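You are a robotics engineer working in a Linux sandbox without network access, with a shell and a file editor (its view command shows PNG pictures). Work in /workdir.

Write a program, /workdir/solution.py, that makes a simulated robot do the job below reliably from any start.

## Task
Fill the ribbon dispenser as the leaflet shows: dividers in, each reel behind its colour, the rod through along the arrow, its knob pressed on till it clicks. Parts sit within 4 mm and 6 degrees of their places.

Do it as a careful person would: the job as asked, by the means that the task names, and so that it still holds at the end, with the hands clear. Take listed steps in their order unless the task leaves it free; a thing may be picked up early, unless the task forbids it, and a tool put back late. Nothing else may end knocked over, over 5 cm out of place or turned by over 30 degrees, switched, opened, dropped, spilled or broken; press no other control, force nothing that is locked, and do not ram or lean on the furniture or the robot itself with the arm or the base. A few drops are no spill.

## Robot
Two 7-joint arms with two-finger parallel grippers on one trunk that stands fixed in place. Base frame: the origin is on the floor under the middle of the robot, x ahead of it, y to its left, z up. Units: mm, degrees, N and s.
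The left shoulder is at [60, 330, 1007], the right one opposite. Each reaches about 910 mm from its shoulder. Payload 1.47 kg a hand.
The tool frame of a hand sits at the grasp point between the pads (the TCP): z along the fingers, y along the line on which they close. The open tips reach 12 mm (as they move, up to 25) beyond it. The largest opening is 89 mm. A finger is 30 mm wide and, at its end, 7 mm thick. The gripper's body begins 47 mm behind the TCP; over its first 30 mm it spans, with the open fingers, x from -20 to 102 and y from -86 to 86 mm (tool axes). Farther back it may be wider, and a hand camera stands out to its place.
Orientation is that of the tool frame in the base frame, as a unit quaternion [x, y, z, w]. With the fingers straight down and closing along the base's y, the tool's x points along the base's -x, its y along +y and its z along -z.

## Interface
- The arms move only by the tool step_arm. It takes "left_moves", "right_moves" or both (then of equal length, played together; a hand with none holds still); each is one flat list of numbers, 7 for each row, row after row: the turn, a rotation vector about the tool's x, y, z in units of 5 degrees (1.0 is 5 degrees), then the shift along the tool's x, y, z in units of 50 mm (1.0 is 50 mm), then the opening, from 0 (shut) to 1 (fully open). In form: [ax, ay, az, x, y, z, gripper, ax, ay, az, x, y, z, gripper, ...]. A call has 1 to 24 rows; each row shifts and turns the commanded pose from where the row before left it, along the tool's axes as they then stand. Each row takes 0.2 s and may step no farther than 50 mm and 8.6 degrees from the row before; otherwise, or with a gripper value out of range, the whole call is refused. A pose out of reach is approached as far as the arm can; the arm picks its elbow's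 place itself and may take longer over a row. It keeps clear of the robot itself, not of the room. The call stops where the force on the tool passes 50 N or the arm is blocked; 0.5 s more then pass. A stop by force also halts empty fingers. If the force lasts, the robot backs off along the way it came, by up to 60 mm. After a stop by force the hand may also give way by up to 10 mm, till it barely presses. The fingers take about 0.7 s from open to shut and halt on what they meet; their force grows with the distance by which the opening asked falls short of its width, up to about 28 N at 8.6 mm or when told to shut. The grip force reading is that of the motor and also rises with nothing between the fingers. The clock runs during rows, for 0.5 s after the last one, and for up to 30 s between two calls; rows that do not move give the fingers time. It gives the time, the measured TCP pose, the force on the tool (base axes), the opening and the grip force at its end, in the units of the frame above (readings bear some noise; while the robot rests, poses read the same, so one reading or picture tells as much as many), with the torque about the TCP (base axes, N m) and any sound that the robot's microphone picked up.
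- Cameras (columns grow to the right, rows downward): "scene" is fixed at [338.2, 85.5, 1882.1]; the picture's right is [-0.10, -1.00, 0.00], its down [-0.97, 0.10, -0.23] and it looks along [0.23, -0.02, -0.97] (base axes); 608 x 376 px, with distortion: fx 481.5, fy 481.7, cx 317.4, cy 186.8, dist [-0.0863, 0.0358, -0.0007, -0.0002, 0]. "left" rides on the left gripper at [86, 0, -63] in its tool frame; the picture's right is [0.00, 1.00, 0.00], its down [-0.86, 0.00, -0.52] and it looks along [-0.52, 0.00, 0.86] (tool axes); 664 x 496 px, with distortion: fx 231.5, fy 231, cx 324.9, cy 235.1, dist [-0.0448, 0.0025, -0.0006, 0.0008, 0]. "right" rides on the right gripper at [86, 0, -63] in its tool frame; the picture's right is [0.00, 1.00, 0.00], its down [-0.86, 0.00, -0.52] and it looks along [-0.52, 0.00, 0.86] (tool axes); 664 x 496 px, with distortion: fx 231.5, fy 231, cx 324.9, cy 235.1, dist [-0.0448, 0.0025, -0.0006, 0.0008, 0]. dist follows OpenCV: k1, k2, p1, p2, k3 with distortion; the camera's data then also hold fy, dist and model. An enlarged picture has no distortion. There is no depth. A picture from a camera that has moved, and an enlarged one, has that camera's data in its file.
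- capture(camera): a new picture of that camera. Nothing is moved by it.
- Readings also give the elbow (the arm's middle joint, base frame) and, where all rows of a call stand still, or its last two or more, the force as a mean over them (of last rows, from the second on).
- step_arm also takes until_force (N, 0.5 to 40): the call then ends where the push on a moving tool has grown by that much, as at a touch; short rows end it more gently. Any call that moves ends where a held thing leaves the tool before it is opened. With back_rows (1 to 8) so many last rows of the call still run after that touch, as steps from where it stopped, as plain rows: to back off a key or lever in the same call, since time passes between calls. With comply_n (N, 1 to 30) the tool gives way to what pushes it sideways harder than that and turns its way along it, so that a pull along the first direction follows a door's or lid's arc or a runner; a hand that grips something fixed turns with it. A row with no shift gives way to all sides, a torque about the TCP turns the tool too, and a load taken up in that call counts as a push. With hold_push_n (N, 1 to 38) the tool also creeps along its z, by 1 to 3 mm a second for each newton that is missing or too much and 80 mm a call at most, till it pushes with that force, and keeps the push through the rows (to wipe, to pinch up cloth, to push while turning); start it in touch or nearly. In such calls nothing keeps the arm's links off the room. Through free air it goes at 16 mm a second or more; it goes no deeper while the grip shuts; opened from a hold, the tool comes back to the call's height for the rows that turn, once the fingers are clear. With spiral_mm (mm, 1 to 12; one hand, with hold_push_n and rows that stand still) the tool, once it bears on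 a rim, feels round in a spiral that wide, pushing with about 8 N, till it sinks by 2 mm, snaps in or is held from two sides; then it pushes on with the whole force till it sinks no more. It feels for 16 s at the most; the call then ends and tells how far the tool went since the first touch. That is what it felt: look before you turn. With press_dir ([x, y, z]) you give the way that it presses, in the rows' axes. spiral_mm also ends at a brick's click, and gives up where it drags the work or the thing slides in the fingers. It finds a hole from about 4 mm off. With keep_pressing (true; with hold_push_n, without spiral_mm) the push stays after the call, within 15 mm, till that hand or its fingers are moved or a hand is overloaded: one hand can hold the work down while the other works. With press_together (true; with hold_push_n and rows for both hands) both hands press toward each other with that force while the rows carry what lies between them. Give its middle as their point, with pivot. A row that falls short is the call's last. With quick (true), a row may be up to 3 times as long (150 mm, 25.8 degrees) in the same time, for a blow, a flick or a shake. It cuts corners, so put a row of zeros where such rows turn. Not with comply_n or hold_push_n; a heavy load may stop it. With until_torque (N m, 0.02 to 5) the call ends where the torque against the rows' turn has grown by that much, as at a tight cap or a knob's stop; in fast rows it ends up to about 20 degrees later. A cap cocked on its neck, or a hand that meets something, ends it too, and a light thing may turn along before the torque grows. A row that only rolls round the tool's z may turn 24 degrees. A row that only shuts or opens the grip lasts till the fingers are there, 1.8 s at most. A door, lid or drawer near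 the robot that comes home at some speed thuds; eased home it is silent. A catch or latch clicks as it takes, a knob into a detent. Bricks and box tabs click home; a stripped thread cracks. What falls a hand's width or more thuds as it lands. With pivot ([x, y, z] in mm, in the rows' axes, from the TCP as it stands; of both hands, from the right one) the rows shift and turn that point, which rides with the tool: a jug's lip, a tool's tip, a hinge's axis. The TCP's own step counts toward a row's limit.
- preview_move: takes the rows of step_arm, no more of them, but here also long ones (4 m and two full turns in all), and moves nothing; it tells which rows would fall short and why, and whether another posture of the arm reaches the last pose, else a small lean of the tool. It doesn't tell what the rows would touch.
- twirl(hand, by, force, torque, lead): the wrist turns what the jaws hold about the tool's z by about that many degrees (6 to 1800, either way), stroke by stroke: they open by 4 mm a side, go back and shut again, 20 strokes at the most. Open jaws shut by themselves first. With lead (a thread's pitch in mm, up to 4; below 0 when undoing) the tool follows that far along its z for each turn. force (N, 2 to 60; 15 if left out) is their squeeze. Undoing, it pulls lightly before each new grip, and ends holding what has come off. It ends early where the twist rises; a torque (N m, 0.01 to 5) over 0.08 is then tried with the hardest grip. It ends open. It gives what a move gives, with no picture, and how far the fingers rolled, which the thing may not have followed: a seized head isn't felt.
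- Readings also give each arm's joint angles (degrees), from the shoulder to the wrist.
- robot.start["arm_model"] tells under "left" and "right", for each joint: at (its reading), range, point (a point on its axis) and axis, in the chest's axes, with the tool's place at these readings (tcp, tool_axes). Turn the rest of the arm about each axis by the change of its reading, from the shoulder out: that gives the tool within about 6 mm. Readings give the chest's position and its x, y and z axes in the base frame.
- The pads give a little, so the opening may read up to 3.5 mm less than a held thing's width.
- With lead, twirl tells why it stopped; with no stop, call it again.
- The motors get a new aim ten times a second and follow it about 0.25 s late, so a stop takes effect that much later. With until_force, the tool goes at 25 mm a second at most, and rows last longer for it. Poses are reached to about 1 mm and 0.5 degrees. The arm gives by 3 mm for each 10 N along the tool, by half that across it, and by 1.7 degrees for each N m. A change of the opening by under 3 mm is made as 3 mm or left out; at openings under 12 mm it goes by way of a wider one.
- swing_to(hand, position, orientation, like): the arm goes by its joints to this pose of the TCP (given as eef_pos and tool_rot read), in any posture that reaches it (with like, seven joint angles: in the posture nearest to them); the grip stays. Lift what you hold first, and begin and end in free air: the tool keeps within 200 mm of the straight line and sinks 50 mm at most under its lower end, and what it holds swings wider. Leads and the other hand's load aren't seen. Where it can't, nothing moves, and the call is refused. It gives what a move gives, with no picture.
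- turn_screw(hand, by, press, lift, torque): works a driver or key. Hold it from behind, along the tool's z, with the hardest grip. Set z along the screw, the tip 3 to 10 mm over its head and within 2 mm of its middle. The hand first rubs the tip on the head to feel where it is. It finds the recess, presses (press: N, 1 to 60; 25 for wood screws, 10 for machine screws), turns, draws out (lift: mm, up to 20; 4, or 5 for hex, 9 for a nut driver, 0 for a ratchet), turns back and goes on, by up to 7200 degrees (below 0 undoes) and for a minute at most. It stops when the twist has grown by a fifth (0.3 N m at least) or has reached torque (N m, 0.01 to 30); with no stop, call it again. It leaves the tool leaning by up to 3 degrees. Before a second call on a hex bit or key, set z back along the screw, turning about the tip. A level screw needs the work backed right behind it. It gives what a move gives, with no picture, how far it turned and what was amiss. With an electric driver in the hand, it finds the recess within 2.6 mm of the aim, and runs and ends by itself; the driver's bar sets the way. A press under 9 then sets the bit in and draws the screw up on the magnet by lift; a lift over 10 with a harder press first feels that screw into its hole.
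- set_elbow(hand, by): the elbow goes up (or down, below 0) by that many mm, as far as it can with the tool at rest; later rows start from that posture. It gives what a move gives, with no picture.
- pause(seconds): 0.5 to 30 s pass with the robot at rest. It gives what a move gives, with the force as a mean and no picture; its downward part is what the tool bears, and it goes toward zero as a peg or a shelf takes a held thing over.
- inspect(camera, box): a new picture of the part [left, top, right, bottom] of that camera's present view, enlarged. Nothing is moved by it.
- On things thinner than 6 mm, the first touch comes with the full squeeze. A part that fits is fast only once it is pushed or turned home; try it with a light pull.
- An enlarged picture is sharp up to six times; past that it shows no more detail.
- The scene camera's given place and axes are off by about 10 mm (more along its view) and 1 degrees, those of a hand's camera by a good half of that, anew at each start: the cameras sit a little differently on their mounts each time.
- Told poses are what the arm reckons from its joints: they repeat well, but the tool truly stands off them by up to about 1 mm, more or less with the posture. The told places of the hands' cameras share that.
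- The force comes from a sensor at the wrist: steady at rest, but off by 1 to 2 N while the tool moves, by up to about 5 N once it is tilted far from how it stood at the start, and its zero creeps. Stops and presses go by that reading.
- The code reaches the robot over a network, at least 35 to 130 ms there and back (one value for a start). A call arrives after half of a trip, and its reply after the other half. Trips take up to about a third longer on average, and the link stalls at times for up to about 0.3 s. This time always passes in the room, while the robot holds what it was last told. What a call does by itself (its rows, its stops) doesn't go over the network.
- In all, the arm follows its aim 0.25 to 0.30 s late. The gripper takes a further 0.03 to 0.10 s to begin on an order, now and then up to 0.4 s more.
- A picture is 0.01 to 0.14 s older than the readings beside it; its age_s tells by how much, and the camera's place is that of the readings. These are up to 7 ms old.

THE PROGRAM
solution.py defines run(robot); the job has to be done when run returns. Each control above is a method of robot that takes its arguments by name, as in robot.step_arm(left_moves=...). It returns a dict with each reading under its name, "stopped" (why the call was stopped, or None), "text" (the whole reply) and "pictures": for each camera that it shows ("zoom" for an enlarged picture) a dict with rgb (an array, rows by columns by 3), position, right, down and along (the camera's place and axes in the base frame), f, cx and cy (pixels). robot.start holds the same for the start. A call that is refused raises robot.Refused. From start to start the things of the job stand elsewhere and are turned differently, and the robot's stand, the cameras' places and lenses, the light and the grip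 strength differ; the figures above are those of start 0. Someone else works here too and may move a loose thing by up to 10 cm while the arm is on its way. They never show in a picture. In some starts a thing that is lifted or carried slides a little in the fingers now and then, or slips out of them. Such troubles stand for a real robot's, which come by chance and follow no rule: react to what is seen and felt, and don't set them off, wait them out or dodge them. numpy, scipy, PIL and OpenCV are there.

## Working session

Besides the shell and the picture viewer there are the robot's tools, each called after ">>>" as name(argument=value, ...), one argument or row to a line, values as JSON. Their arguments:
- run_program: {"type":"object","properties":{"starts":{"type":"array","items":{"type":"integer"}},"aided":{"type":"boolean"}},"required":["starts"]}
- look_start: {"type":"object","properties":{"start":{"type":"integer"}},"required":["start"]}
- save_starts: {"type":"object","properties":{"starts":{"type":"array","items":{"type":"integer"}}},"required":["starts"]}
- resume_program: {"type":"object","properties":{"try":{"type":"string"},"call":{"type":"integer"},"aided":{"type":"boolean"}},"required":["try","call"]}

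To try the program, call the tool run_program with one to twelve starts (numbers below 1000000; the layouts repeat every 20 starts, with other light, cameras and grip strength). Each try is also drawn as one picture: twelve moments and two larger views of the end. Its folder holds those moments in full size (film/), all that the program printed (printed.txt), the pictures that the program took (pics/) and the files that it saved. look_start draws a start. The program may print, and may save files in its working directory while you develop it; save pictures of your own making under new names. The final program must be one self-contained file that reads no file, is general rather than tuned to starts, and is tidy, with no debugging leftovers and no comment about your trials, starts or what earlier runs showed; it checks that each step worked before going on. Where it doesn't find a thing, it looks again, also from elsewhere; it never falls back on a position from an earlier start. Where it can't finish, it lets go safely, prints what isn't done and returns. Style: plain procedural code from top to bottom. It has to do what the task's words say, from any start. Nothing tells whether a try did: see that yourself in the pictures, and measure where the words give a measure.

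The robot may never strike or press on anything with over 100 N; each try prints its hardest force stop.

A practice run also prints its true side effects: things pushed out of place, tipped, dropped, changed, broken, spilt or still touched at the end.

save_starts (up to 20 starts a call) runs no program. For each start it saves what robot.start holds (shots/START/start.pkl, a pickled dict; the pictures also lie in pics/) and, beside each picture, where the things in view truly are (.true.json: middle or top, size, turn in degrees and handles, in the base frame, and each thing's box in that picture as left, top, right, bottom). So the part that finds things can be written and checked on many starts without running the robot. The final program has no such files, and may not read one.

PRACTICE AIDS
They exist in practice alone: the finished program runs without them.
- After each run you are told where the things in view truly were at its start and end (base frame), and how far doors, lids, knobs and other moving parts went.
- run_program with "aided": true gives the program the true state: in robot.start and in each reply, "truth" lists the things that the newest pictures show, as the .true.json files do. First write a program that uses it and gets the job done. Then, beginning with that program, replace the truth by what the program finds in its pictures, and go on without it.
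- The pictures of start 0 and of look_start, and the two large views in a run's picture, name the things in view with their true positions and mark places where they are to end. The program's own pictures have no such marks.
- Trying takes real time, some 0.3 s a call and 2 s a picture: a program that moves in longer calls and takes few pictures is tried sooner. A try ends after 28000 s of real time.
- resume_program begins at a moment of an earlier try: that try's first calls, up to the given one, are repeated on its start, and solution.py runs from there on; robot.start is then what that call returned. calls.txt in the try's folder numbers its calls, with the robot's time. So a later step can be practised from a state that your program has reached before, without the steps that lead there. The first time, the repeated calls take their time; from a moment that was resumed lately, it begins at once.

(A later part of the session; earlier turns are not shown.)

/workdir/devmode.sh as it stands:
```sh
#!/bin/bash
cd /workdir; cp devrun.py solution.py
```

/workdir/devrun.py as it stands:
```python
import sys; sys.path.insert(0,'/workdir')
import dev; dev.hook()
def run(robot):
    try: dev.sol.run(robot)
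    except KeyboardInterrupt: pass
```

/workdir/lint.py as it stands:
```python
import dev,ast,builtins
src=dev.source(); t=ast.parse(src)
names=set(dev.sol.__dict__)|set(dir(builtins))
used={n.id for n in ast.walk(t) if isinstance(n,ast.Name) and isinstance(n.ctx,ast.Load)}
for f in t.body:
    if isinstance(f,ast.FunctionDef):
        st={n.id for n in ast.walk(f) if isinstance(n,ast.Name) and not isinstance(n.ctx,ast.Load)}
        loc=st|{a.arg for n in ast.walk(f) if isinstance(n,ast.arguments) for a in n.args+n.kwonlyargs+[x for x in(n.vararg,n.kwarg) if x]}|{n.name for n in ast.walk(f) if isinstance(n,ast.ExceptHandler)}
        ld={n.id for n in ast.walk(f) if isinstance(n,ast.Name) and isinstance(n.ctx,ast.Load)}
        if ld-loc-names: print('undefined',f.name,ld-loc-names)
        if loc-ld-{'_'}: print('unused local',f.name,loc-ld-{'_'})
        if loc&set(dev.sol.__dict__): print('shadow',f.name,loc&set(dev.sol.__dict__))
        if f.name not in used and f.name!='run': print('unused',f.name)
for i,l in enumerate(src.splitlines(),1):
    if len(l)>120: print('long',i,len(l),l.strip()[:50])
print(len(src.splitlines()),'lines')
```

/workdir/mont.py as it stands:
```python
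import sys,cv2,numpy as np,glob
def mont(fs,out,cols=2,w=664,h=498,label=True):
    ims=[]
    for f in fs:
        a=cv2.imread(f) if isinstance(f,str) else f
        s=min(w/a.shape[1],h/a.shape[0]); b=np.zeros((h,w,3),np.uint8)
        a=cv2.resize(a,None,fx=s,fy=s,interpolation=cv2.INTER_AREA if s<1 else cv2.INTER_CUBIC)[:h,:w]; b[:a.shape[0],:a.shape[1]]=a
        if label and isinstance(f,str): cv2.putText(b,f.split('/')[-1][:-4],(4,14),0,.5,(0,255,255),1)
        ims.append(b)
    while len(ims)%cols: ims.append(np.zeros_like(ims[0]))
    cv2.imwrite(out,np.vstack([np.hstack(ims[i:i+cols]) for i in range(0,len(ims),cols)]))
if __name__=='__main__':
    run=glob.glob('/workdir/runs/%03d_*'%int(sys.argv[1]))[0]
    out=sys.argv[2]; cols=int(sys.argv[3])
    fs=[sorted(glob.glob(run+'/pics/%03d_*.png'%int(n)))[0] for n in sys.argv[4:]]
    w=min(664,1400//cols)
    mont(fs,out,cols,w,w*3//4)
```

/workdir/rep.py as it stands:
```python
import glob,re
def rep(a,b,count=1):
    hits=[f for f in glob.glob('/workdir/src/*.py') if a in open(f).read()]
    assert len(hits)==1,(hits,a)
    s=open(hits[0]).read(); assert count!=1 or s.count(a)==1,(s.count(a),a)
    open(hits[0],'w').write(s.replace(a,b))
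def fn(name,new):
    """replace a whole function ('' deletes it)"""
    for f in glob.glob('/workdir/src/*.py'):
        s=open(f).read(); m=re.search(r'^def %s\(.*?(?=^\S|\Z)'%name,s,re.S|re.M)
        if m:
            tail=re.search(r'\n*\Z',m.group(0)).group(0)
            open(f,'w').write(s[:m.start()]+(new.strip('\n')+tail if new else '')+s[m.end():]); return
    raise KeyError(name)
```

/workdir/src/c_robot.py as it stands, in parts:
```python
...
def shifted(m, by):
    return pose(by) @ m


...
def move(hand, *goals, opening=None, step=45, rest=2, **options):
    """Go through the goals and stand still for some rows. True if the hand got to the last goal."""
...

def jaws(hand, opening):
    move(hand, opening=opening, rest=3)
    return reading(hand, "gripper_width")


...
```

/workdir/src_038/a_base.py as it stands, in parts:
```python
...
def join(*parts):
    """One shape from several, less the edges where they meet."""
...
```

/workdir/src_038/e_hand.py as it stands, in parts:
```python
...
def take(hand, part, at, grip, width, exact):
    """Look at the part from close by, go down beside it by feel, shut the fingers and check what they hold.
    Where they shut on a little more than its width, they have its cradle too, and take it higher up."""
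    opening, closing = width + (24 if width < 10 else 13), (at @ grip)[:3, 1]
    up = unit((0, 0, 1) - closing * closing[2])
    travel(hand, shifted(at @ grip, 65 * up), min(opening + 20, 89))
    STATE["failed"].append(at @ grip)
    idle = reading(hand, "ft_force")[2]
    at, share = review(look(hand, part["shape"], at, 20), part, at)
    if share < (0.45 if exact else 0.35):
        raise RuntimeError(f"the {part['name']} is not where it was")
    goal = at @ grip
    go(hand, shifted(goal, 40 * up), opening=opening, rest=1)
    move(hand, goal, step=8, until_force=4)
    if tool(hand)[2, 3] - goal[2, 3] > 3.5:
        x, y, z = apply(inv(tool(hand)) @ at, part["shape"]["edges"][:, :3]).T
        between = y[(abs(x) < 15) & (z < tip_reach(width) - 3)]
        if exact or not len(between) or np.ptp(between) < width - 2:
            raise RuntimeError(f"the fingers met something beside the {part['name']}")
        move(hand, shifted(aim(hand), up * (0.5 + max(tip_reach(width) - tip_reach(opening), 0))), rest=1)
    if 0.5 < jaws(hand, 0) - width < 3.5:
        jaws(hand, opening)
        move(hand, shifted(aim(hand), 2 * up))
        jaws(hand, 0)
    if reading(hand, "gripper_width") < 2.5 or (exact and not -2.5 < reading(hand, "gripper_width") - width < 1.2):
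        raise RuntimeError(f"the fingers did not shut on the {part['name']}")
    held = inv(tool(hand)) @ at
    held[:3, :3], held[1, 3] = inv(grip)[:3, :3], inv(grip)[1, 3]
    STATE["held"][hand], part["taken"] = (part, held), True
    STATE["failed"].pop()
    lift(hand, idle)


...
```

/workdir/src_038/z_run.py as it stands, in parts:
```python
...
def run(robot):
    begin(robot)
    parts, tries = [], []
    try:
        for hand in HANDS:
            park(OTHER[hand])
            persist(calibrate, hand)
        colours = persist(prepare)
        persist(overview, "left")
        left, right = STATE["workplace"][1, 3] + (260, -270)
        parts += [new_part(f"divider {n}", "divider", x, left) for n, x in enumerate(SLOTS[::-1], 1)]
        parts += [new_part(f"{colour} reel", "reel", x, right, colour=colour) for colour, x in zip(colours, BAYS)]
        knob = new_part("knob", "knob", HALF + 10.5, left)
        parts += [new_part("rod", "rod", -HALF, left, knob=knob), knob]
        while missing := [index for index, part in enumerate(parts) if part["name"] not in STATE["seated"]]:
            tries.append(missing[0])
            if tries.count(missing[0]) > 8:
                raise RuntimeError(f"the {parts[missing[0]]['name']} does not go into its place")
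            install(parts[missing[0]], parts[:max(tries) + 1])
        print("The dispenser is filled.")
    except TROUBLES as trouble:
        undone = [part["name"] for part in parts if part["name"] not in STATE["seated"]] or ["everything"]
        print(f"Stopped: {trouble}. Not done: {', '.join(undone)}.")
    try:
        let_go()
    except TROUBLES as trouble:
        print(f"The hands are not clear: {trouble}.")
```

```bash
cd /workdir; python - <<'E'
from rep import *
rep('''def jaws(hand, opening):
    move(hand, opening=opening, rest=3)''','''def jaws(hand, opening, **options):
    move(hand, opening=opening, rest=3, **options)''')
rep('''    Where they shut on a little more than its width, they have its cradle too, and take it higher up."""''',
'''    Where they shut on a little more than its width, they have its cradle too, and take it higher up.
    In a passing grip their tips may bear on something as they swing in, so the hand gives way."""''')
rep('''    if 0.5 < jaws(hand, 0) - width < 3.5:
        jaws(hand, opening)
        move(hand, shifted(aim(hand), 2 * up))
        jaws(hand, 0)
''','''    yielding = {} if exact else {"comply_n": 10}
    if 0.5 < jaws(hand, 0, **yielding) - width < 3.5:
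        jaws(hand, opening)
        move(hand, shifted(aim(hand), 2 * up))
        jaws(hand, 0, **yielding)
''')
rep('tries.count(missing[0]) > 8','tries.count(missing[0]) > 20')
E
python - <<'E'
from mont import *
import glob
fs=[]
for r in ('039_start220','039_start221','038_start237'):
    a=sorted(glob.glob('runs/%s/pics/*_zoom.png'%r)); fs+=a[-22:-4]
mont(fs,'my/m.png',9,200,150)
E
```

```text
(no output)
```

View /workdir/my/m.png

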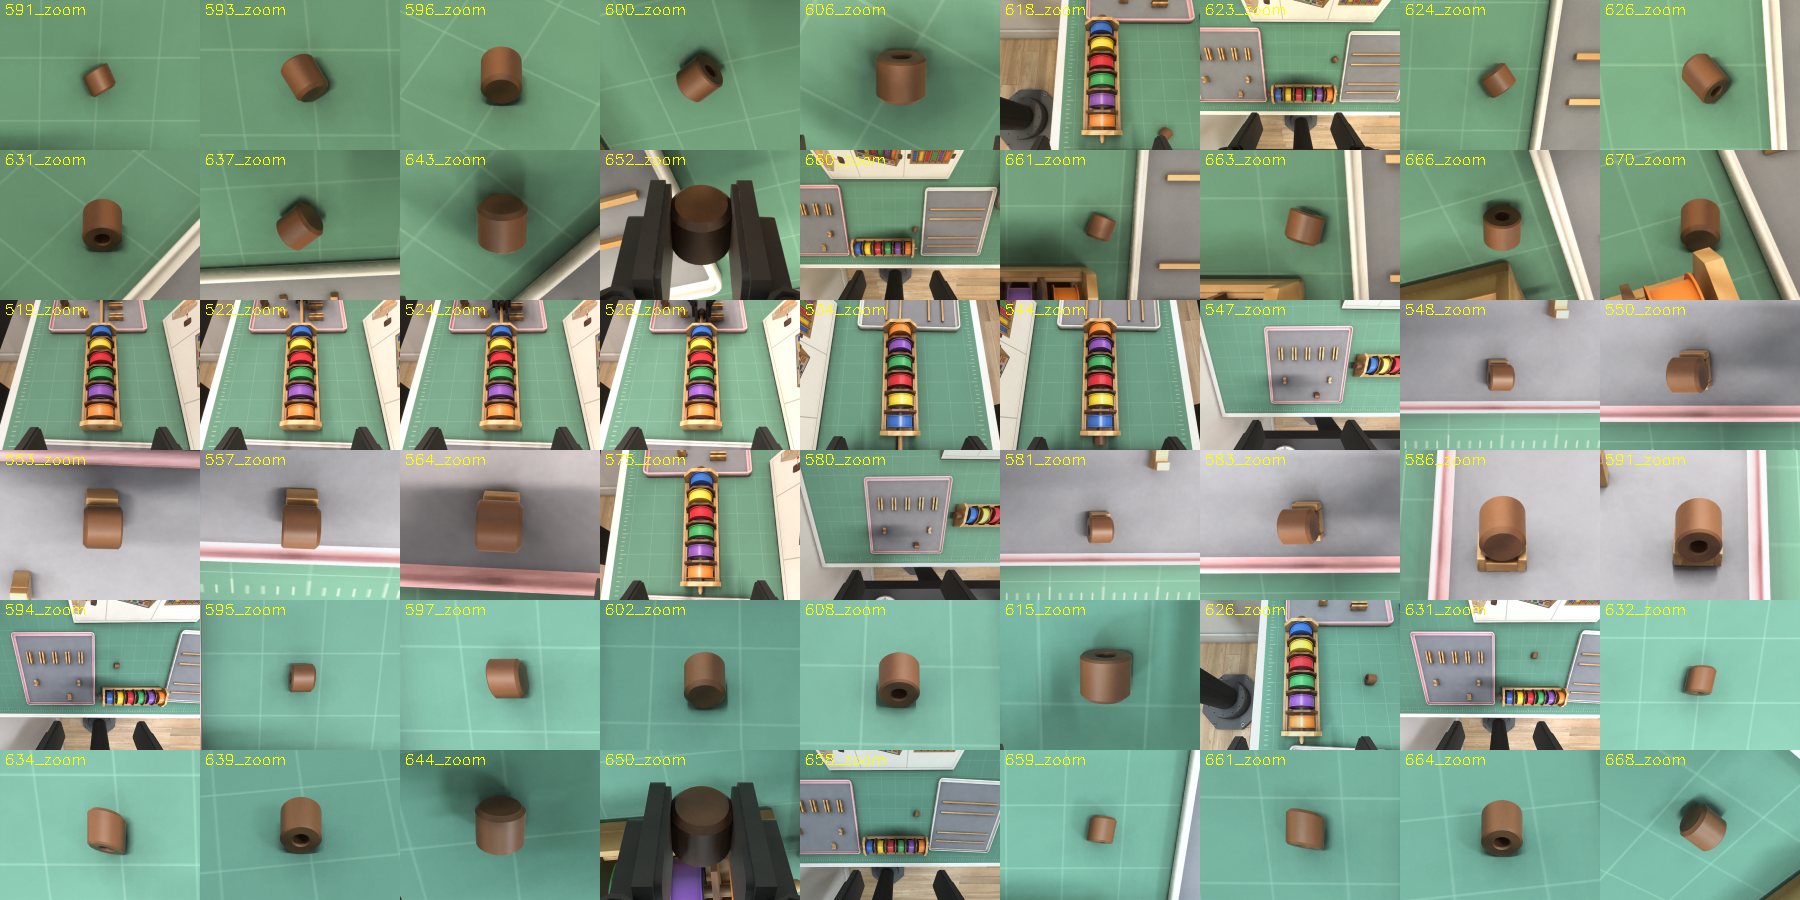

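```bash
cd /workdir; cat > piccall.py <<'E'
import sys,glob
r=sys.argv[1]; L=[l.split() for l in open('runs/%s/calls.txt'%r)]
P=sorted(glob.glob('runs/%s/pics/*_zoom.png'%r)); I=[l for l in L if l[-1]=='inspect']
for n in sys.argv[2:]:
    k=next(i for i,p in enumerate(P) if '/%03d_'%int(n) in p); c=int(I[k][0]); print(n,' '.join('%s:%s:%s'%(l[0],l[1],l[-1][:2]) for l in L[c-1:c+8]))
E
python piccall.py 038_start237 615; python piccall.py 039_start220 606
cat > solution.py <<'E'
def show(r): print(r['time_s'],r['right_eef_pos'],r['right_tool_rot'],r['right_ft_force'],r['right_gripper_width'],r['stopped'],[(t['centre'],t['yaw'],t['tilt']) for t in r.get('truth') or [] if 'knob' in t['name']])
def run(robot):
    show(robot.start)
    show(robot.inspect(camera='right',box=[200,240,460,435]))
    show(robot.step_arm(right_moves=[0,0,0,0,0,0,0]*3))
    show(robot.inspect(camera='right',box=[200,240,460,435]))
E
```

```text
615 560:913.1:in 561:914.2:st 562:916.8:st 563:918.4:st 564:919.8:st 565:921.4:st 566:922.6:st 567:924.6:sw 568:926.0:st
606 552:949.9:in 553:951.0:st 554:953.7:st 555:955.3:st 556:956.8:st 557:958.5:st 558:959.5:st 559:961.5:sw 560:962.9:st
```

>>> resume_program(
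  try="038_start237",
  call=562,
  aided=true,
)

```text
start 237: the program crashed; ended at 917 s after 1 calls; force stops 0; side effects: none; picture: runs/049_start237/film.png
truly, at the start (base frame, mm): dispenser frame middle [640.0, -93.0, 768.0], turned 14.0 degrees; ribbon divider middle [687.0, 276.0, 768.0], turned -90.0 degrees; ribbon divider middle [687.0, 228.0, 768.0], turned -90.0 degrees; ribbon divider middle [687.0, 180.0, 768.0], turned -90.0 degrees; ribbon divider middle [687.0, 132.0, 768.0], turned -90.0 degrees; ribbon divider middle [687.0, 84.0, 768.0], turned -90.0 degrees; blue satin reel middle [679.0, -396.0, 771.0], turned 177.0 degrees; yellow satin reel middle [565.0, -466.0, 771.0], turned 177.0 degrees; red satin reel middle [573.0, -316.0, 771.0], turned 177.0 degrees; green satin reel middle [683.0, -321.0, 771.0], turned 177.0 degrees; purple satin reel middle [675.0, -471.0, 771.0], turned 177.0 degrees; orange satin reel middle [569.0, -391.0, 771.0], turned 177.0 degrees; ribbon rod middle [594.0, 180.0, 763.0], turned 0.0 degrees; rod end knob middle [535.0, 140.0, 762.0], turned -82.0 degrees; pink parts tray middle [635.0, 180.0, 752.0], turned -90.0 degrees; white reel tray middle [639.0, -394.0, 746.0], turned -93.0 degrees
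truly, at the end (base frame, mm): dispenser frame middle [540.0, -119.0, 768.0], turned -90.0 degrees; ribbon divider middle [539.0, -119.0, 773.0], turned -90.0 degrees; ribbon divider middle [539.0, -43.0, 773.0], turned -90.0 degrees; ribbon divider middle [539.0, -81.0, 773.0], turned -90.0 degrees; ribbon divider middle [540.0, -195.0, 773.0], turned -90.0 degrees; ribbon divider middle [540.0, -157.0, 773.0], turned -90.0 degrees; blue satin reel middle [539.0, -24.0, 776.0], turned 0.0 degrees; yellow satin reel middle [539.0, -64.0, 776.0], turned 0.0 degrees; red satin reel middle [540.0, -101.0, 776.0], turned 0.0 degrees; green satin reel middle [541.0, -139.0, 776.0], turned 0.0 degrees; purple satin reel middle [540.0, -177.0, 776.0], turned 0.0 degrees; orange satin reel middle [541.0, -214.0, 776.0], turned 0.0 degrees; ribbon rod middle [540.0, -117.0, 775.0], turned 0.0 degrees; rod end knob middle [695.0, -116.0, 751.0], turned 83.0 degrees; ribbon dispenser leaflet middle [896.0, -106.0, 873.0], turned -90.0 degrees; pink parts tray middle [635.0, 180.0, 752.0], turned -90.0 degrees
916.8 [661.1, -66.3, 770.1] [0.699, 0.704, 0.09, -0.093] [-0.3, -0.4, 0.5] 34.9 None [([695.0, -116.0, 751.0], 83.0, 90)]
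Traceback (most recent call last):
  File "solution.py", line 4, in run
    show(robot.inspect(camera='right',box=[200,240,460,435]))
    ~~~~^^^^^^^^^^^^^^^^^^^^^^^^^^^^^^^^^^^^^^^^^^^^^^^^^^^^^
  File "solution.py", line 1, in show
    def show(r): print(r['time_s'],r['right_eef_pos'],r['right_tool_rot'],r['right_ft_force'],r['right_gripper_width'],r['stopped'],[(t['centre'],t['yaw'],t['tilt']) for t in r.get('truth') or [] if 'knob' in t['name']])
                       ~^^^^^^^^^^
KeyError: 'time_s'
```

```bash
cd /workdir; rm -f inject.json; ./devmode.sh; python lint.py
```

```text
1644 lines
```

>>> run_program(
  starts=[225,1005,1025,1009,1056,1036,1044,1006],
  aided=true,
)

```text
start 225: the program ran to its end; ended at 2457 s after 1665 calls; force stops 0; side effects: none; picture: runs/050_start225/film.png
truly, at the start (base frame, mm): dispenser frame middle [461.0, -109.0, 768.0], turned -173.0 degrees; ribbon divider middle [537.0, 276.0, 768.0], turned -90.0 degrees; ribbon divider middle [537.0, 228.0, 768.0], turned -90.0 degrees; ribbon divider middle [537.0, 180.0, 768.0], turned -90.0 degrees; ribbon divider middle [537.0, 132.0, 768.0], turned -90.0 degrees; ribbon divider middle [537.0, 84.0, 768.0], turned -90.0 degrees; blue satin reel middle [510.0, -401.0, 771.0], turned 176.0 degrees; yellow satin reel middle [395.0, -468.0, 771.0], turned 176.0 degrees; red satin reel middle [405.0, -318.0, 771.0], turned 176.0 degrees; green satin reel middle [515.0, -326.0, 771.0], turned 176.0 degrees; purple satin reel middle [505.0, -475.0, 771.0], turned 176.0 degrees; orange satin reel middle [400.0, -393.0, 771.0], turned 176.0 degrees; ribbon rod middle [444.0, 180.0, 763.0], turned 0.0 degrees; rod end knob middle [385.0, 140.0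, 762.0], turned -82.0 degrees; pink parts tray middle [485.0, 180.0, 752.0], turned -90.0 degrees; white reel tray middle [470.0, -398.0, 746.0], turned -94.0 degrees
truly, at the end (base frame, mm): dispenser frame middle [494.0, -105.0, 768.0], turned -90.0 degrees; ribbon divider middle [494.0, -67.0, 773.0], turned -89.0 degrees; ribbon divider middle [493.0, -29.0, 773.0], turned -89.0 degrees; ribbon divider middle [494.0, -105.0, 773.0], turned -90.0 degrees; ribbon divider middle [494.0, -181.0, 773.0], turned -89.0 degrees; ribbon divider middle [494.0, -143.0, 773.0], turned -90.0 degrees; blue satin reel middle [493.0, -10.0, 776.0], turned 0.0 degrees; yellow satin reel middle [494.0, -48.0, 776.0], turned 0.0 degrees; red satin reel middle [493.0, -86.0, 776.0], turned 0.0 degrees; green satin reel middle [494.0, -123.0, 776.0], turned 0.0 degrees; purple satin reel middle [494.0, -162.0, 776.0], turned 0.0 degrees; orange satin reel middle [494.0, -200.0, 776.0], turned 1.0 degrees; ribbon rod middle [493.0, -102.0, 775.0], turned 0.0 degrees; rod end knob middle [494.0, -235.0, 775.0], turned 3.0 degrees; white reel tray middle [470.0, -398.0, 746.0], turned -94.0 degrees; pink parts tray middle [485.0, 180.0, 752.0], turned -90.0 degrees
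Trouble: the orange reel is not to be found.
Trouble: the orange reel is not to be found.
Trouble: the orange reel is not to be found.
Trouble: the orange reel is not to be found.
Trouble: the orange reel is not to be found.
Trouble: the orange reel is not to be found.
Trouble: the orange reel is not to be found.
Trouble: the orange reel is not to be found.
Trouble: the orange reel is not to be found.
Trouble: the orange reel is not to be found.
Trouble: the orange reel is not to be found.
Trouble: the orange reel is not to be found.
Trouble: the orange reel is not to be found.
The dispenser is filled.

start 1005: the program ran to its end; ended at 1144 s after 675 calls; force stops 0; side effects: none; picture: runs/050_start1005/film.png
truly, at the start (base frame, mm): dispenser frame middle [461.0, -109.0, 768.0], turned -173.0 degrees; ribbon divider middle [537.0, 276.0, 768.0], turned -90.0 degrees; ribbon divider middle [537.0, 228.0, 768.0], turned -90.0 degrees; ribbon divider middle [537.0, 180.0, 768.0], turned -90.0 degrees; ribbon divider middle [537.0, 132.0, 768.0], turned -90.0 degrees; ribbon divider middle [537.0, 84.0, 768.0], turned -90.0 degrees; blue satin reel middle [510.0, -401.0, 771.0], turned 176.0 degrees; yellow satin reel middle [395.0, -468.0, 771.0], turned 176.0 degrees; red satin reel middle [405.0, -318.0, 771.0], turned 176.0 degrees; green satin reel middle [515.0, -326.0, 771.0], turned 176.0 degrees; purple satin reel middle [505.0, -475.0, 771.0], turned 176.0 degrees; orange satin reel middle [400.0, -393.0, 771.0], turned 176.0 degrees; ribbon rod middle [444.0, 180.0, 763.0], turned 0.0 degrees; rod end knob middle [385.0, 140.0, 762.0], turned -82.0 degrees; white reel tray middle [470.0, -398.0, 746.0], turned -94.0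 degrees; pink parts tray middle [485.0, 180.0, 752.0], turned -90.0 degrees
truly, at the end (base frame, mm): dispenser frame middle [496.0, -107.0, 768.0], turned -90.0 degrees; ribbon divider middle [495.0, -69.0, 773.0], turned -90.0 degrees; ribbon divider middle [496.0, -31.0, 773.0], turned -90.0 degrees; ribbon divider middle [495.0, -183.0, 773.0], turned -90.0 degrees; ribbon divider middle [496.0, -145.0, 773.0], turned -90.0 degrees; ribbon divider middle [495.0, -107.0, 773.0], turned -90.0 degrees; blue satin reel middle [497.0, -11.0, 776.0], turned 0.0 degrees; yellow satin reel middle [496.0, -49.0, 776.0], turned -180.0 degrees; red satin reel middle [496.0, -88.0, 776.0], turned 0.0 degrees; green satin reel middle [495.0, -126.0, 776.0], turned 0.0 degrees; purple satin reel middle [495.0, -164.0, 776.0], turned 0.0 degrees; orange satin reel middle [496.0, -202.0, 776.0], turned 0.0 degrees; ribbon rod middle [495.0, -104.0, 775.0], turned 0.0 degrees; rod end knob middle [495.0, -236.0, 775.0], turned 180.0 degrees; white reel tray middle [470.0, -398.0, 746.0], turned -94.0 degrees; pink parts tray middle [485.0, 180.0, 752.0], turned -90.0 degrees
Trouble: the green reel does not sit in the fingers as it should.
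Trouble: the green reel does not sit in the fingers as it should.
Trouble: the green reel does not sit in the fingers as it should.
Trouble: the green reel does not sit in the fingers as it should.
The dispenser is filled.

start 1025: the program ran to its end; ended at 932 s after 540 calls; force stops 0; side effects: none; picture: runs/050_start1025/film.png
truly, at the start (base frame, mm): dispenser frame middle [461.0, -109.0, 768.0], turned -173.0 degrees; ribbon divider middle [537.0, 276.0, 768.0], turned -90.0 degrees; ribbon divider middle [537.0, 228.0, 768.0], turned -90.0 degrees; ribbon divider middle [537.0, 180.0, 768.0], turned -90.0 degrees; ribbon divider middle [537.0, 132.0, 768.0], turned -90.0 degrees; ribbon divider middle [537.0, 84.0, 768.0], turned -90.0 degrees; blue satin reel middle [510.0, -401.0, 771.0], turned 176.0 degrees; yellow satin reel middle [395.0, -468.0, 771.0], turned 176.0 degrees; red satin reel middle [405.0, -318.0, 771.0], turned 176.0 degrees; green satin reel middle [515.0, -326.0, 771.0], turned 176.0 degrees; purple satin reel middle [505.0, -475.0, 771.0], turned 176.0 degrees; orange satin reel middle [400.0, -393.0, 771.0], turned 176.0 degrees; ribbon rod middle [444.0, 180.0, 763.0], turned 0.0 degrees; rod end knob middle [385.0, 140.0, 762.0], turned -82.0 degrees; pink parts tray middle [485.0, 180.0, 752.0], turned -90.0 degrees; white reel tray middle [470.0, -398.0, 746.0], turned -94.0 degrees
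truly, at the end (base frame, mm): dispenser frame middle [494.0, -107.0, 768.0], turned -90.0 degrees; ribbon divider middle [494.0, -69.0, 773.0], turned -90.0 degrees; ribbon divider middle [494.0, -107.0, 773.0], turned -90.0 degrees; ribbon divider middle [494.0, -31.0, 773.0], turned -90.0 degrees; ribbon divider middle [494.0, -183.0, 773.0], turned -90.0 degrees; ribbon divider middle [494.0, -145.0, 773.0], turned -90.0 degrees; blue satin reel middle [494.0, -11.0, 776.0], turned 0.0 degrees; yellow satin reel middle [495.0, -50.0, 776.0], turned 180.0 degrees; red satin reel middle [494.0, -89.0, 776.0], turned -180.0 degrees; green satin reel middle [494.0, -126.0, 776.0], turned 180.0 degrees; purple satin reel middle [494.0, -165.0, 776.0], turned 0.0 degrees; orange satin reel middle [494.0, -202.0, 776.0], turned 0.0 degrees; ribbon rod middle [493.0, -104.0, 775.0], turned 0.0 degrees; rod end knob middle [494.0, -237.0, 775.0], turned 180.0 degrees; white reel tray middle [470.0, -398.0, 746.0], turned -94.0 degrees; pink parts tray middle [485.0, 180.0, 752.0], turned -90.0 degrees
The dispenser is filled.

start 1009: the program ran to its end; ended at 957 s after 576 calls; force stops 0; side effects: none; picture: runs/050_start1009/film.png
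truly, at the start (base frame, mm): dispenser frame middle [488.0, -119.0, 768.0], turned -76.0 degrees; ribbon divider middle [539.0, 276.0, 768.0], turned -91.0 degrees; ribbon divider middle [538.0, 228.0, 768.0], turned -91.0 degrees; ribbon divider middle [537.0, 180.0, 768.0], turned -91.0 degrees; ribbon divider middle [536.0, 132.0, 768.0], turned -91.0 degrees; ribbon divider middle [535.0, 84.0, 768.0], turned -91.0 degrees; blue satin reel middle [508.0, -399.0, 771.0], turned -178.0 degrees; yellow satin reel middle [400.0, -477.0, 771.0], turned -178.0 degrees; red satin reel middle [396.0, -327.0, 771.0], turned -178.0 degrees; green satin reel middle [506.0, -324.0, 771.0], turned -178.0 degrees; purple satin reel middle [510.0, -474.0, 771.0], turned -178.0 degrees; orange satin reel middle [398.0, -402.0, 771.0], turned -178.0 degrees; ribbon rod middle [444.0, 181.0, 763.0], turned -1.0 degrees; rod end knob middle [384.0, 143.0, 762.0], turned -83.0 degrees; pink parts tray middle [485.0, 181.0, 752.0], turned -91.0 degrees; white reel tray middle [468.0, -400.0, 746.0], turned -88.0 degrees
truly, at the end (base frame, mm): dispenser frame middle [498.0, -108.0, 768.0], turned -90.0 degrees; ribbon divider middle [498.0, -70.0, 773.0], turned -90.0 degrees; ribbon divider middle [499.0, -32.0, 773.0], turned -90.0 degrees; ribbon divider middle [498.0, -108.0, 773.0], turned -90.0 degrees; ribbon divider middle [497.0, -184.0, 773.0], turned -90.0 degrees; ribbon divider middle [497.0, -146.0, 773.0], turned -90.0 degrees; blue satin reel middle [499.0, -14.0, 776.0], turned 0.0 degrees; yellow satin reel middle [497.0, -51.0, 776.0], turned 0.0 degrees; red satin reel middle [497.0, -90.0, 776.0], turned 0.0 degrees; green satin reel middle [497.0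, -128.0, 776.0], turned 0.0 degrees; purple satin reel middle [497.0, -166.0, 776.0], turned 0.0 degrees; orange satin reel middle [497.0, -203.0, 776.0], turned 0.0 degrees; ribbon rod middle [497.0, -105.0, 775.0], turned 0.0 degrees; rod end knob middle [497.0, -238.0, 775.0], turned 179.0 degrees; white reel tray middle [469.0, -400.0, 746.0], turned -89.0 degrees; pink parts tray middle [485.0, 181.0, 752.0], turned -91.0 degrees
Trouble: the knob is not where it was.
The dispenser is filled.

start 1056: the program ran to its end; ended at 1025 s after 624 calls; force stops 0; side effects: none; picture: runs/050_start1056/film.png
truly, at the start (base frame, mm): dispenser frame middle [691.0, -50.0, 768.0], turned 150.0 degrees; ribbon divider middle [737.0, 326.0, 768.0], turned -90.0 degrees; ribbon divider middle [737.0, 278.0, 768.0], turned -90.0 degrees; ribbon divider middle [737.0, 230.0, 768.0], turned -90.0 degrees; ribbon divider middle [737.0, 182.0, 768.0], turned -90.0 degrees; ribbon divider middle [737.0, 134.0, 768.0], turned -90.0 degrees; blue satin reel middle [706.0, -353.0, 771.0], turned -180.0 degrees; yellow satin reel middle [597.0, -429.0, 771.0], turned -180.0 degrees; red satin reel middle [596.0, -279.0, 771.0], turned -180.0 degrees; green satin reel middle [706.0, -278.0, 771.0], turned -180.0 degrees; purple satin reel middle [707.0, -428.0, 771.0], turned -180.0 degrees; orange satin reel middle [596.0, -354.0, 771.0], turned -180.0 degrees; ribbon rod middle [644.0, 230.0, 763.0], turned 0.0 degrees; rod end knob middle [585.0, 190.0, 762.0], turned -82.0 degrees; white reel tray middle [666.0, -353.0, 746.0], turned -90.0 degrees
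truly, at the end (base frame, mm): dispenser frame middle [588.0, -57.0, 768.0], turned -90.0 degrees; ribbon divider middle [588.0, -56.0, 773.0], turned -90.0 degrees; ribbon divider middle [588.0, 20.0, 773.0], turned -90.0 degrees; ribbon divider middle [588.0, -19.0, 773.0], turned -89.0 degrees; ribbon divider middle [589.0, -94.0, 773.0], turned -90.0 degrees; ribbon divider middle [588.0, -132.0, 773.0], turned -90.0 degrees; blue satin reel middle [588.0, 37.0, 776.0], turned 0.0 degrees; yellow satin reel middle [589.0, -1.0, 776.0], turned 0.0 degrees; red satin reel middle [588.0, -40.0, 776.0], turned 0.0 degrees; green satin reel middle [588.0, -77.0, 776.0], turned 0.0 degrees; purple satin reel middle [588.0, -114.0, 776.0], turned 1.0 degrees; orange satin reel middle [589.0, -153.0, 776.0], turned 0.0 degrees; ribbon rod middle [588.0, -54.0, 775.0], turned 0.0 degrees; rod end knob middle [588.0, -187.0, 775.0], turned 0.0 degrees; white reel tray middle [667.0, -353.0, 746.0], turned -90.0 degrees; pink parts tray middle [685.0, 230.0, 752.0], turned -90.0 degrees
The dispenser is filled.

start 1036: the program ran to its end; ended at 1017 s after 601 calls; force stops 0; side effects: none; picture: runs/050_start1036/film.png
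truly, at the start (base frame, mm): dispenser frame middle [691.0, -50.0, 768.0], turned 150.0 degrees; ribbon divider middle [737.0, 326.0, 768.0], turned -90.0 degrees; ribbon divider middle [737.0, 278.0, 768.0], turned -90.0 degrees; ribbon divider middle [737.0, 230.0, 768.0], turned -90.0 degrees; ribbon divider middle [737.0, 182.0, 768.0], turned -90.0 degrees; ribbon divider middle [737.0, 134.0, 768.0], turned -90.0 degrees; blue satin reel middle [706.0, -353.0, 771.0], turned -180.0 degrees; yellow satin reel middle [597.0, -429.0, 771.0], turned -180.0 degrees; red satin reel middle [596.0, -279.0, 771.0], turned -180.0 degrees; green satin reel middle [706.0, -278.0, 771.0], turned -180.0 degrees; purple satin reel middle [707.0, -428.0, 771.0], turned -180.0 degrees; orange satin reel middle [596.0, -354.0, 771.0], turned -180.0 degrees; ribbon rod middle [644.0, 230.0, 763.0], turned 0.0 degrees; rod end knob middle [585.0, 190.0, 762.0], turned -82.0 degrees
truly, at the end (base frame, mm): dispenser frame middle [589.0, -52.0, 768.0], turned -90.0 degrees; ribbon divider middle [589.0, -52.0, 773.0], turned -90.0 degrees; ribbon divider middle [590.0, 24.0, 773.0], turned -90.0 degrees; ribbon divider middle [589.0, -14.0, 773.0], turned -90.0 degrees; ribbon divider middle [588.0, -128.0, 773.0], turned -90.0 degrees; ribbon divider middle [589.0, -90.0, 773.0], turned -90.0 degrees; blue satin reel middle [590.0, 44.0, 776.0], turned 179.0 degrees; yellow satin reel middle [590.0, 5.0, 776.0], turned 180.0 degrees; red satin reel middle [589.0, -33.0, 776.0], turned 180.0 degrees; green satin reel middle [589.0, -71.0, 776.0], turned 0.0 degrees; purple satin reel middle [589.0, -109.0, 776.0], turned 180.0 degrees; orange satin reel middle [589.0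, -147.0, 776.0], turned 0.0 degrees; ribbon rod middle [588.0, -49.0, 775.0], turned 0.0 degrees; rod end knob middle [588.0, -182.0, 775.0], turned 179.0 degrees; white reel tray middle [666.0, -353.0, 746.0], turned -90.0 degrees; pink parts tray middle [685.0, 230.0, 752.0], turned -90.0 degrees
The dispenser is filled.

start 1044: the program ran to its end; ended at 992 s after 583 calls; force stops 0; side effects: none; picture: runs/050_start1044/film.png
truly, at the start (base frame, mm): dispenser frame middle [541.0, 82.0, 768.0], turned -20.0 degrees; ribbon divider middle [636.0, 470.0, 768.0], turned -93.0 degrees; ribbon divider middle [634.0, 422.0, 768.0], turned -93.0 degrees; ribbon divider middle [631.0, 374.0, 768.0], turned -93.0 degrees; ribbon divider middle [629.0, 326.0, 768.0], turned -93.0 degrees; ribbon divider middle [626.0, 279.0, 768.0], turned -93.0 degrees; blue satin reel middle [611.0, -195.0, 771.0], turned 180.0 degrees; yellow satin reel middle [501.0, -270.0, 771.0], turned 180.0 degrees; red satin reel middle [502.0, -120.0, 771.0], turned 180.0 degrees; green satin reel middle [612.0, -120.0, 771.0], turned 180.0 degrees; purple satin reel middle [611.0, -270.0, 771.0], turned 180.0 degrees; orange satin reel middle [501.0, -195.0, 771.0], turned 180.0 degrees; ribbon rod middle [538.0, 379.0, 763.0], turned -3.0 degrees; rod end knob middle [477.0, 342.0, 762.0], turned -85.0 degrees; white reel tray middle [571.0, -195.0, 746.0], turned -90.0 degrees; pink parts tray middle [579.0, 377.0, 752.0], turned -93.0 degrees
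truly, at the end (base frame, mm): dispenser frame middle [488.0, 95.0, 768.0], turned -90.0 degrees; ribbon divider middle [488.0, 133.0, 773.0], turned -90.0 degrees; ribbon divider middle [488.0, 171.0, 773.0], turned -90.0 degrees; ribbon divider middle [488.0, 95.0, 773.0], turned -90.0 degrees; ribbon divider middle [488.0, 19.0, 773.0], turned -90.0 degrees; ribbon divider middle [488.0, 57.0, 773.0], turned -90.0 degrees; blue satin reel middle [489.0, 190.0, 776.0], turned 180.0 degrees; yellow satin reel middle [489.0, 152.0, 776.0], turned 180.0 degrees; red satin reel middle [488.0, 114.0, 776.0], turned 180.0 degrees; green satin reel middle [488.0, 76.0, 776.0], turned 180.0 degrees; purple satin reel middle [488.0, 38.0, 776.0], turned -180.0 degrees; orange satin reel middle [488.0, 0.0, 776.0], turned 0.0 degrees; ribbon rod middle [487.0, 98.0, 775.0], turned 0.0 degrees; rod end knob middle [487.0, -35.0, 775.0], turned 0.0 degrees; pink parts tray middle [579.0, 377.0, 752.0], turned -93.0 degrees; white reel tray middle [572.0, -195.0, 746.0], turned -90.0 degrees
The dispenser is filled.

start 1006: the program ran to its end; ended at 4627 s after 2726 calls; force stops 0; side effects: tee basket tipped; tee basket on the floor; tee basket was pushed out of place; tee yellow was pushed out of place; tee pink was pushed out of place; picture: runs/050_start1006/film.png
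truly, at the start (base frame, mm): dispenser frame middle [566.0, -27.0, 768.0], turned 117.0 degrees; ribbon divider middle [637.0, 376.0, 768.0], turned -90.0 degrees; ribbon divider middle [637.0, 328.0, 768.0], turned -90.0 degrees; ribbon divider middle [637.0, 280.0, 768.0], turned -90.0 degrees; ribbon divider middle [637.0, 232.0, 768.0], turned -90.0 degrees; ribbon divider middle [637.0, 184.0, 768.0], turned -90.0 degrees; blue satin reel middle [620.0, -310.0, 771.0], turned -180.0 degrees; yellow satin reel middle [510.0, -385.0, 771.0], turned -180.0 degrees; red satin reel middle [510.0, -235.0, 771.0], turned 180.0 degrees; green satin reel middle [620.0, -235.0, 771.0], turned 180.0 degrees; purple satin reel middle [620.0, -385.0, 771.0], turned -180.0 degrees; orange satin reel middle [510.0, -310.0, 771.0], turned 180.0 degrees; ribbon rod middle [544.0, 280.0, 763.0], turned 0.0 degrees; rod end knob middle [485.0, 240.0, 762.0], turned -82.0 degrees; pink parts tray middle [585.0, 280.0, 752.0], turned -90.0 degrees; white reel tray middle [580.0, -310.0, 746.0], turned -90.0 degrees
truly, at the end (base frame, mm): dispenser frame middle [489.0, -204.0, 768.0], turned -90.0 degrees; ribbon divider middle [489.0, -174.0, 781.0], turned -85.0 degrees; ribbon divider middle [488.0, -128.0, 774.0], turned -90.0 degrees; ribbon divider middle [489.0, -202.0, 781.0], turned -88.0 degrees; ribbon divider middle [488.0, -281.0, 773.0], turned -90.0 degrees; ribbon divider middle [596.0, 76.0, 763.0], turned -89.0 degrees; blue satin reel middle [489.0, -115.0, 776.0], turned -21.0 degrees; yellow satin reel middle [489.0, -159.0, 776.0], turned 0.0 degrees; red satin reel middle [488.0, -189.0, 777.0], turned -44.0 degrees; green satin reel middle [487.0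, -218.0, 779.0], turned -25.0 degrees; purple satin reel middle [484.0, -269.0, 776.0], turned 0.0 degrees; orange satin reel middle [484.0, -303.0, 776.0], turned 0.0 degrees; ribbon rod middle [488.0, -93.0, 776.0], turned -6.0 degrees; rod end knob middle [485.0, 354.0, 762.0], turned -85.0 degrees; pink parts tray middle [585.0, 394.0, 752.0], turned -90.0 degrees; white reel tray middle [685.0, -560.0, 746.0], turned -69.0 degrees
frame is not where it was.
Trouble: the frame is not where it was.
Trouble: the frame is not where it was.
Trouble: the frame is not where it was.
Trouble: the frame does not stay in its place.
Trouble: the frame is not where it was.
Trouble: the frame is not where it was.
Trouble: something heavy came up with the knob.
Trouble: something heavy came up with the knob.
Trouble: the fingers met something beside the red reel.
Trouble: the rod is not where it was.
Trouble: the frame is not where it was.
Trouble: the divider 3 is not where it was.
Trouble: the divider 2 does not go into its slot.
Trouble: the divider 2 does not go into its slot.
Trouble: the divider 2 does not go into its slot.
Trouble: the divider 2 does not go into its slot.
Trouble: the divider 2 does not go into its slot.
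Trouble: the divider 2 does not go into its slot.
Trouble: the divider 2 does not go into its slot.
Trouble: the divider 2 does not go into its slot.
Trouble: the divider 2 does not go into its slot.
Trouble: the divider 2 does not go into its slot.
Trouble: the divider 2 does not go into its slot.
Trouble: the divider 2 does not go into its slot.
Trouble: the divider 2 does not go into its slot.
Trouble: the divider 2 does not go into its slot.
Trouble: the divider 2 does not go into its slot.
Trouble: the divider 2 does not go into its slot.
Trouble: the divider 2 does not go into its slot.
Trouble: the divider 1 is not where it was.
Trouble: something heavy came up with the divider 1.
Trouble: the divider 1 is not where it was.
Trouble: the fingers met something beside the divider 1.
Trouble: the fingers met something beside the divider 1.
Trouble: the divider 1 slipped out.
Trouble: the divider 1 is not where it was.
Trouble: the fingers met something beside the divider 1.
Trouble: the divider 1 is not where it was.
Trouble: the divider 1 slipped out.
Trouble: the divider 1 is not where it was.
Trouble: the divider 1 is not where it was.
Trouble: the divider 1 is not where it was.
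Trouble: something heavy came up with the divider 1.
Trouble: the fingers met something beside the divider 1.
Trouble: the divider 1 is not where it was.
Trouble: the divider 1 is not where it was.
Trouble: the divider 1 is not where it was.
Trouble: the fingers met something beside the divider 1.
Stopped: the divider 1 does not go into its place. Not done: divider 1, divider 2, divider 3, divider 4, divider 5, blue reel, yellow reel, red reel, green reel, purple reel, orange reel, rod, knob.
```

```bash
cd /workdir; grep -n -E '^PRINT|^>> (insert|start_rod|press|move_frame|clear_line)|TRUE.*(frame|tray)' runs/050_start1006/log.txt | sed 's/Trouble: //; s/dispenser //' | head -60 | cut -c1-110
```

```text
4:   TRUE 5 frame [566.0, -27.0, 768.0] 117.0 0 new
18:   TRUE 5 pink parts tray [585.0, 280.0, 752.0] -90.0 0 new
19:   TRUE 5 white reel tray [580.0, -310.0, 746.0] -90.0 0 new
62:>> move_frame
86:   TRUE 82 frame [594.0, -22.0, 768.0] -90.0 0 was [566. -27. 768.]
94:>> insert_divider divider 1
133:>> insert_divider divider 2
172:>> insert_divider divider 3
211:>> insert_divider divider 4
250:>> insert_divider divider 5
289:>> insert_reel blue reel
322:>> insert_reel yellow reel
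353:>> insert_reel red reel
387:>> insert_reel green reel
418:>> insert_reel purple reel
450:>> insert_reel orange reel
485:>> insert_rod rod
486:>> clear_line knob
494:>> start_rod rod
542:   TRUE 482 frame [594.0, -29.0, 768.0] -90.0 0 was [594. -22. 768.]
557:   TRUE 484 frame [594.0, -44.0, 768.0] -90.0 0 was [594. -29. 768.]
572:   TRUE 486 frame [595.0, 126.0, 769.0] -90.0 0 was [594. -44. 768.]
585:   TRUE 486 pink parts tray [585.0, 394.0, 752.0] -90.0 0 was [585. 280. 752.]
593:PRINT the frame is not where it was.
606:PRINT the frame is not where it was.
622:>> move_frame
639:PRINT the frame is not where it was.
655:>> move_frame
669:PRINT the frame is not where it was.
689:>> move_frame
703:PRINT the frame is not where it was.
719:>> move_frame
735:PRINT the frame is not where it was.
757:PRINT the frame does not stay in its place.
760:>> move_frame
772:PRINT the frame is not where it was.
788:>> move_frame
804:PRINT the frame is not where it was.
815:>> move_frame
831:PRINT the frame is not where it was.
842:>> move_frame
858:PRINT the frame is not where it was.
869:>> move_frame
882:PRINT the frame is not where it was.
893:PRINT the frame does not stay in its place.
896:>> move_frame
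911:PRINT the frame is not where it was.
922:>> move_frame
938:PRINT the frame is not where it was.
977:>> move_frame
1000:   TRUE 933 frame [490.0, 34.0, 768.0] -90.0 0 was [595. 126. 769.]
1015:>> insert_rod rod
1016:>> clear_line knob
1045:PRINT something heavy came up with the knob.
1053:>> insert_rod rod
1054:>> clear_line knob
1083:PRINT something heavy came up with the knob.
1089:   TRUE 997 frame [485.0, 34.0, 768.0] -91.0 0 was [490.  34. 768.]
1101:>> insert_reel red reel
1116:PRINT the fingers met something beside the red reel.
```

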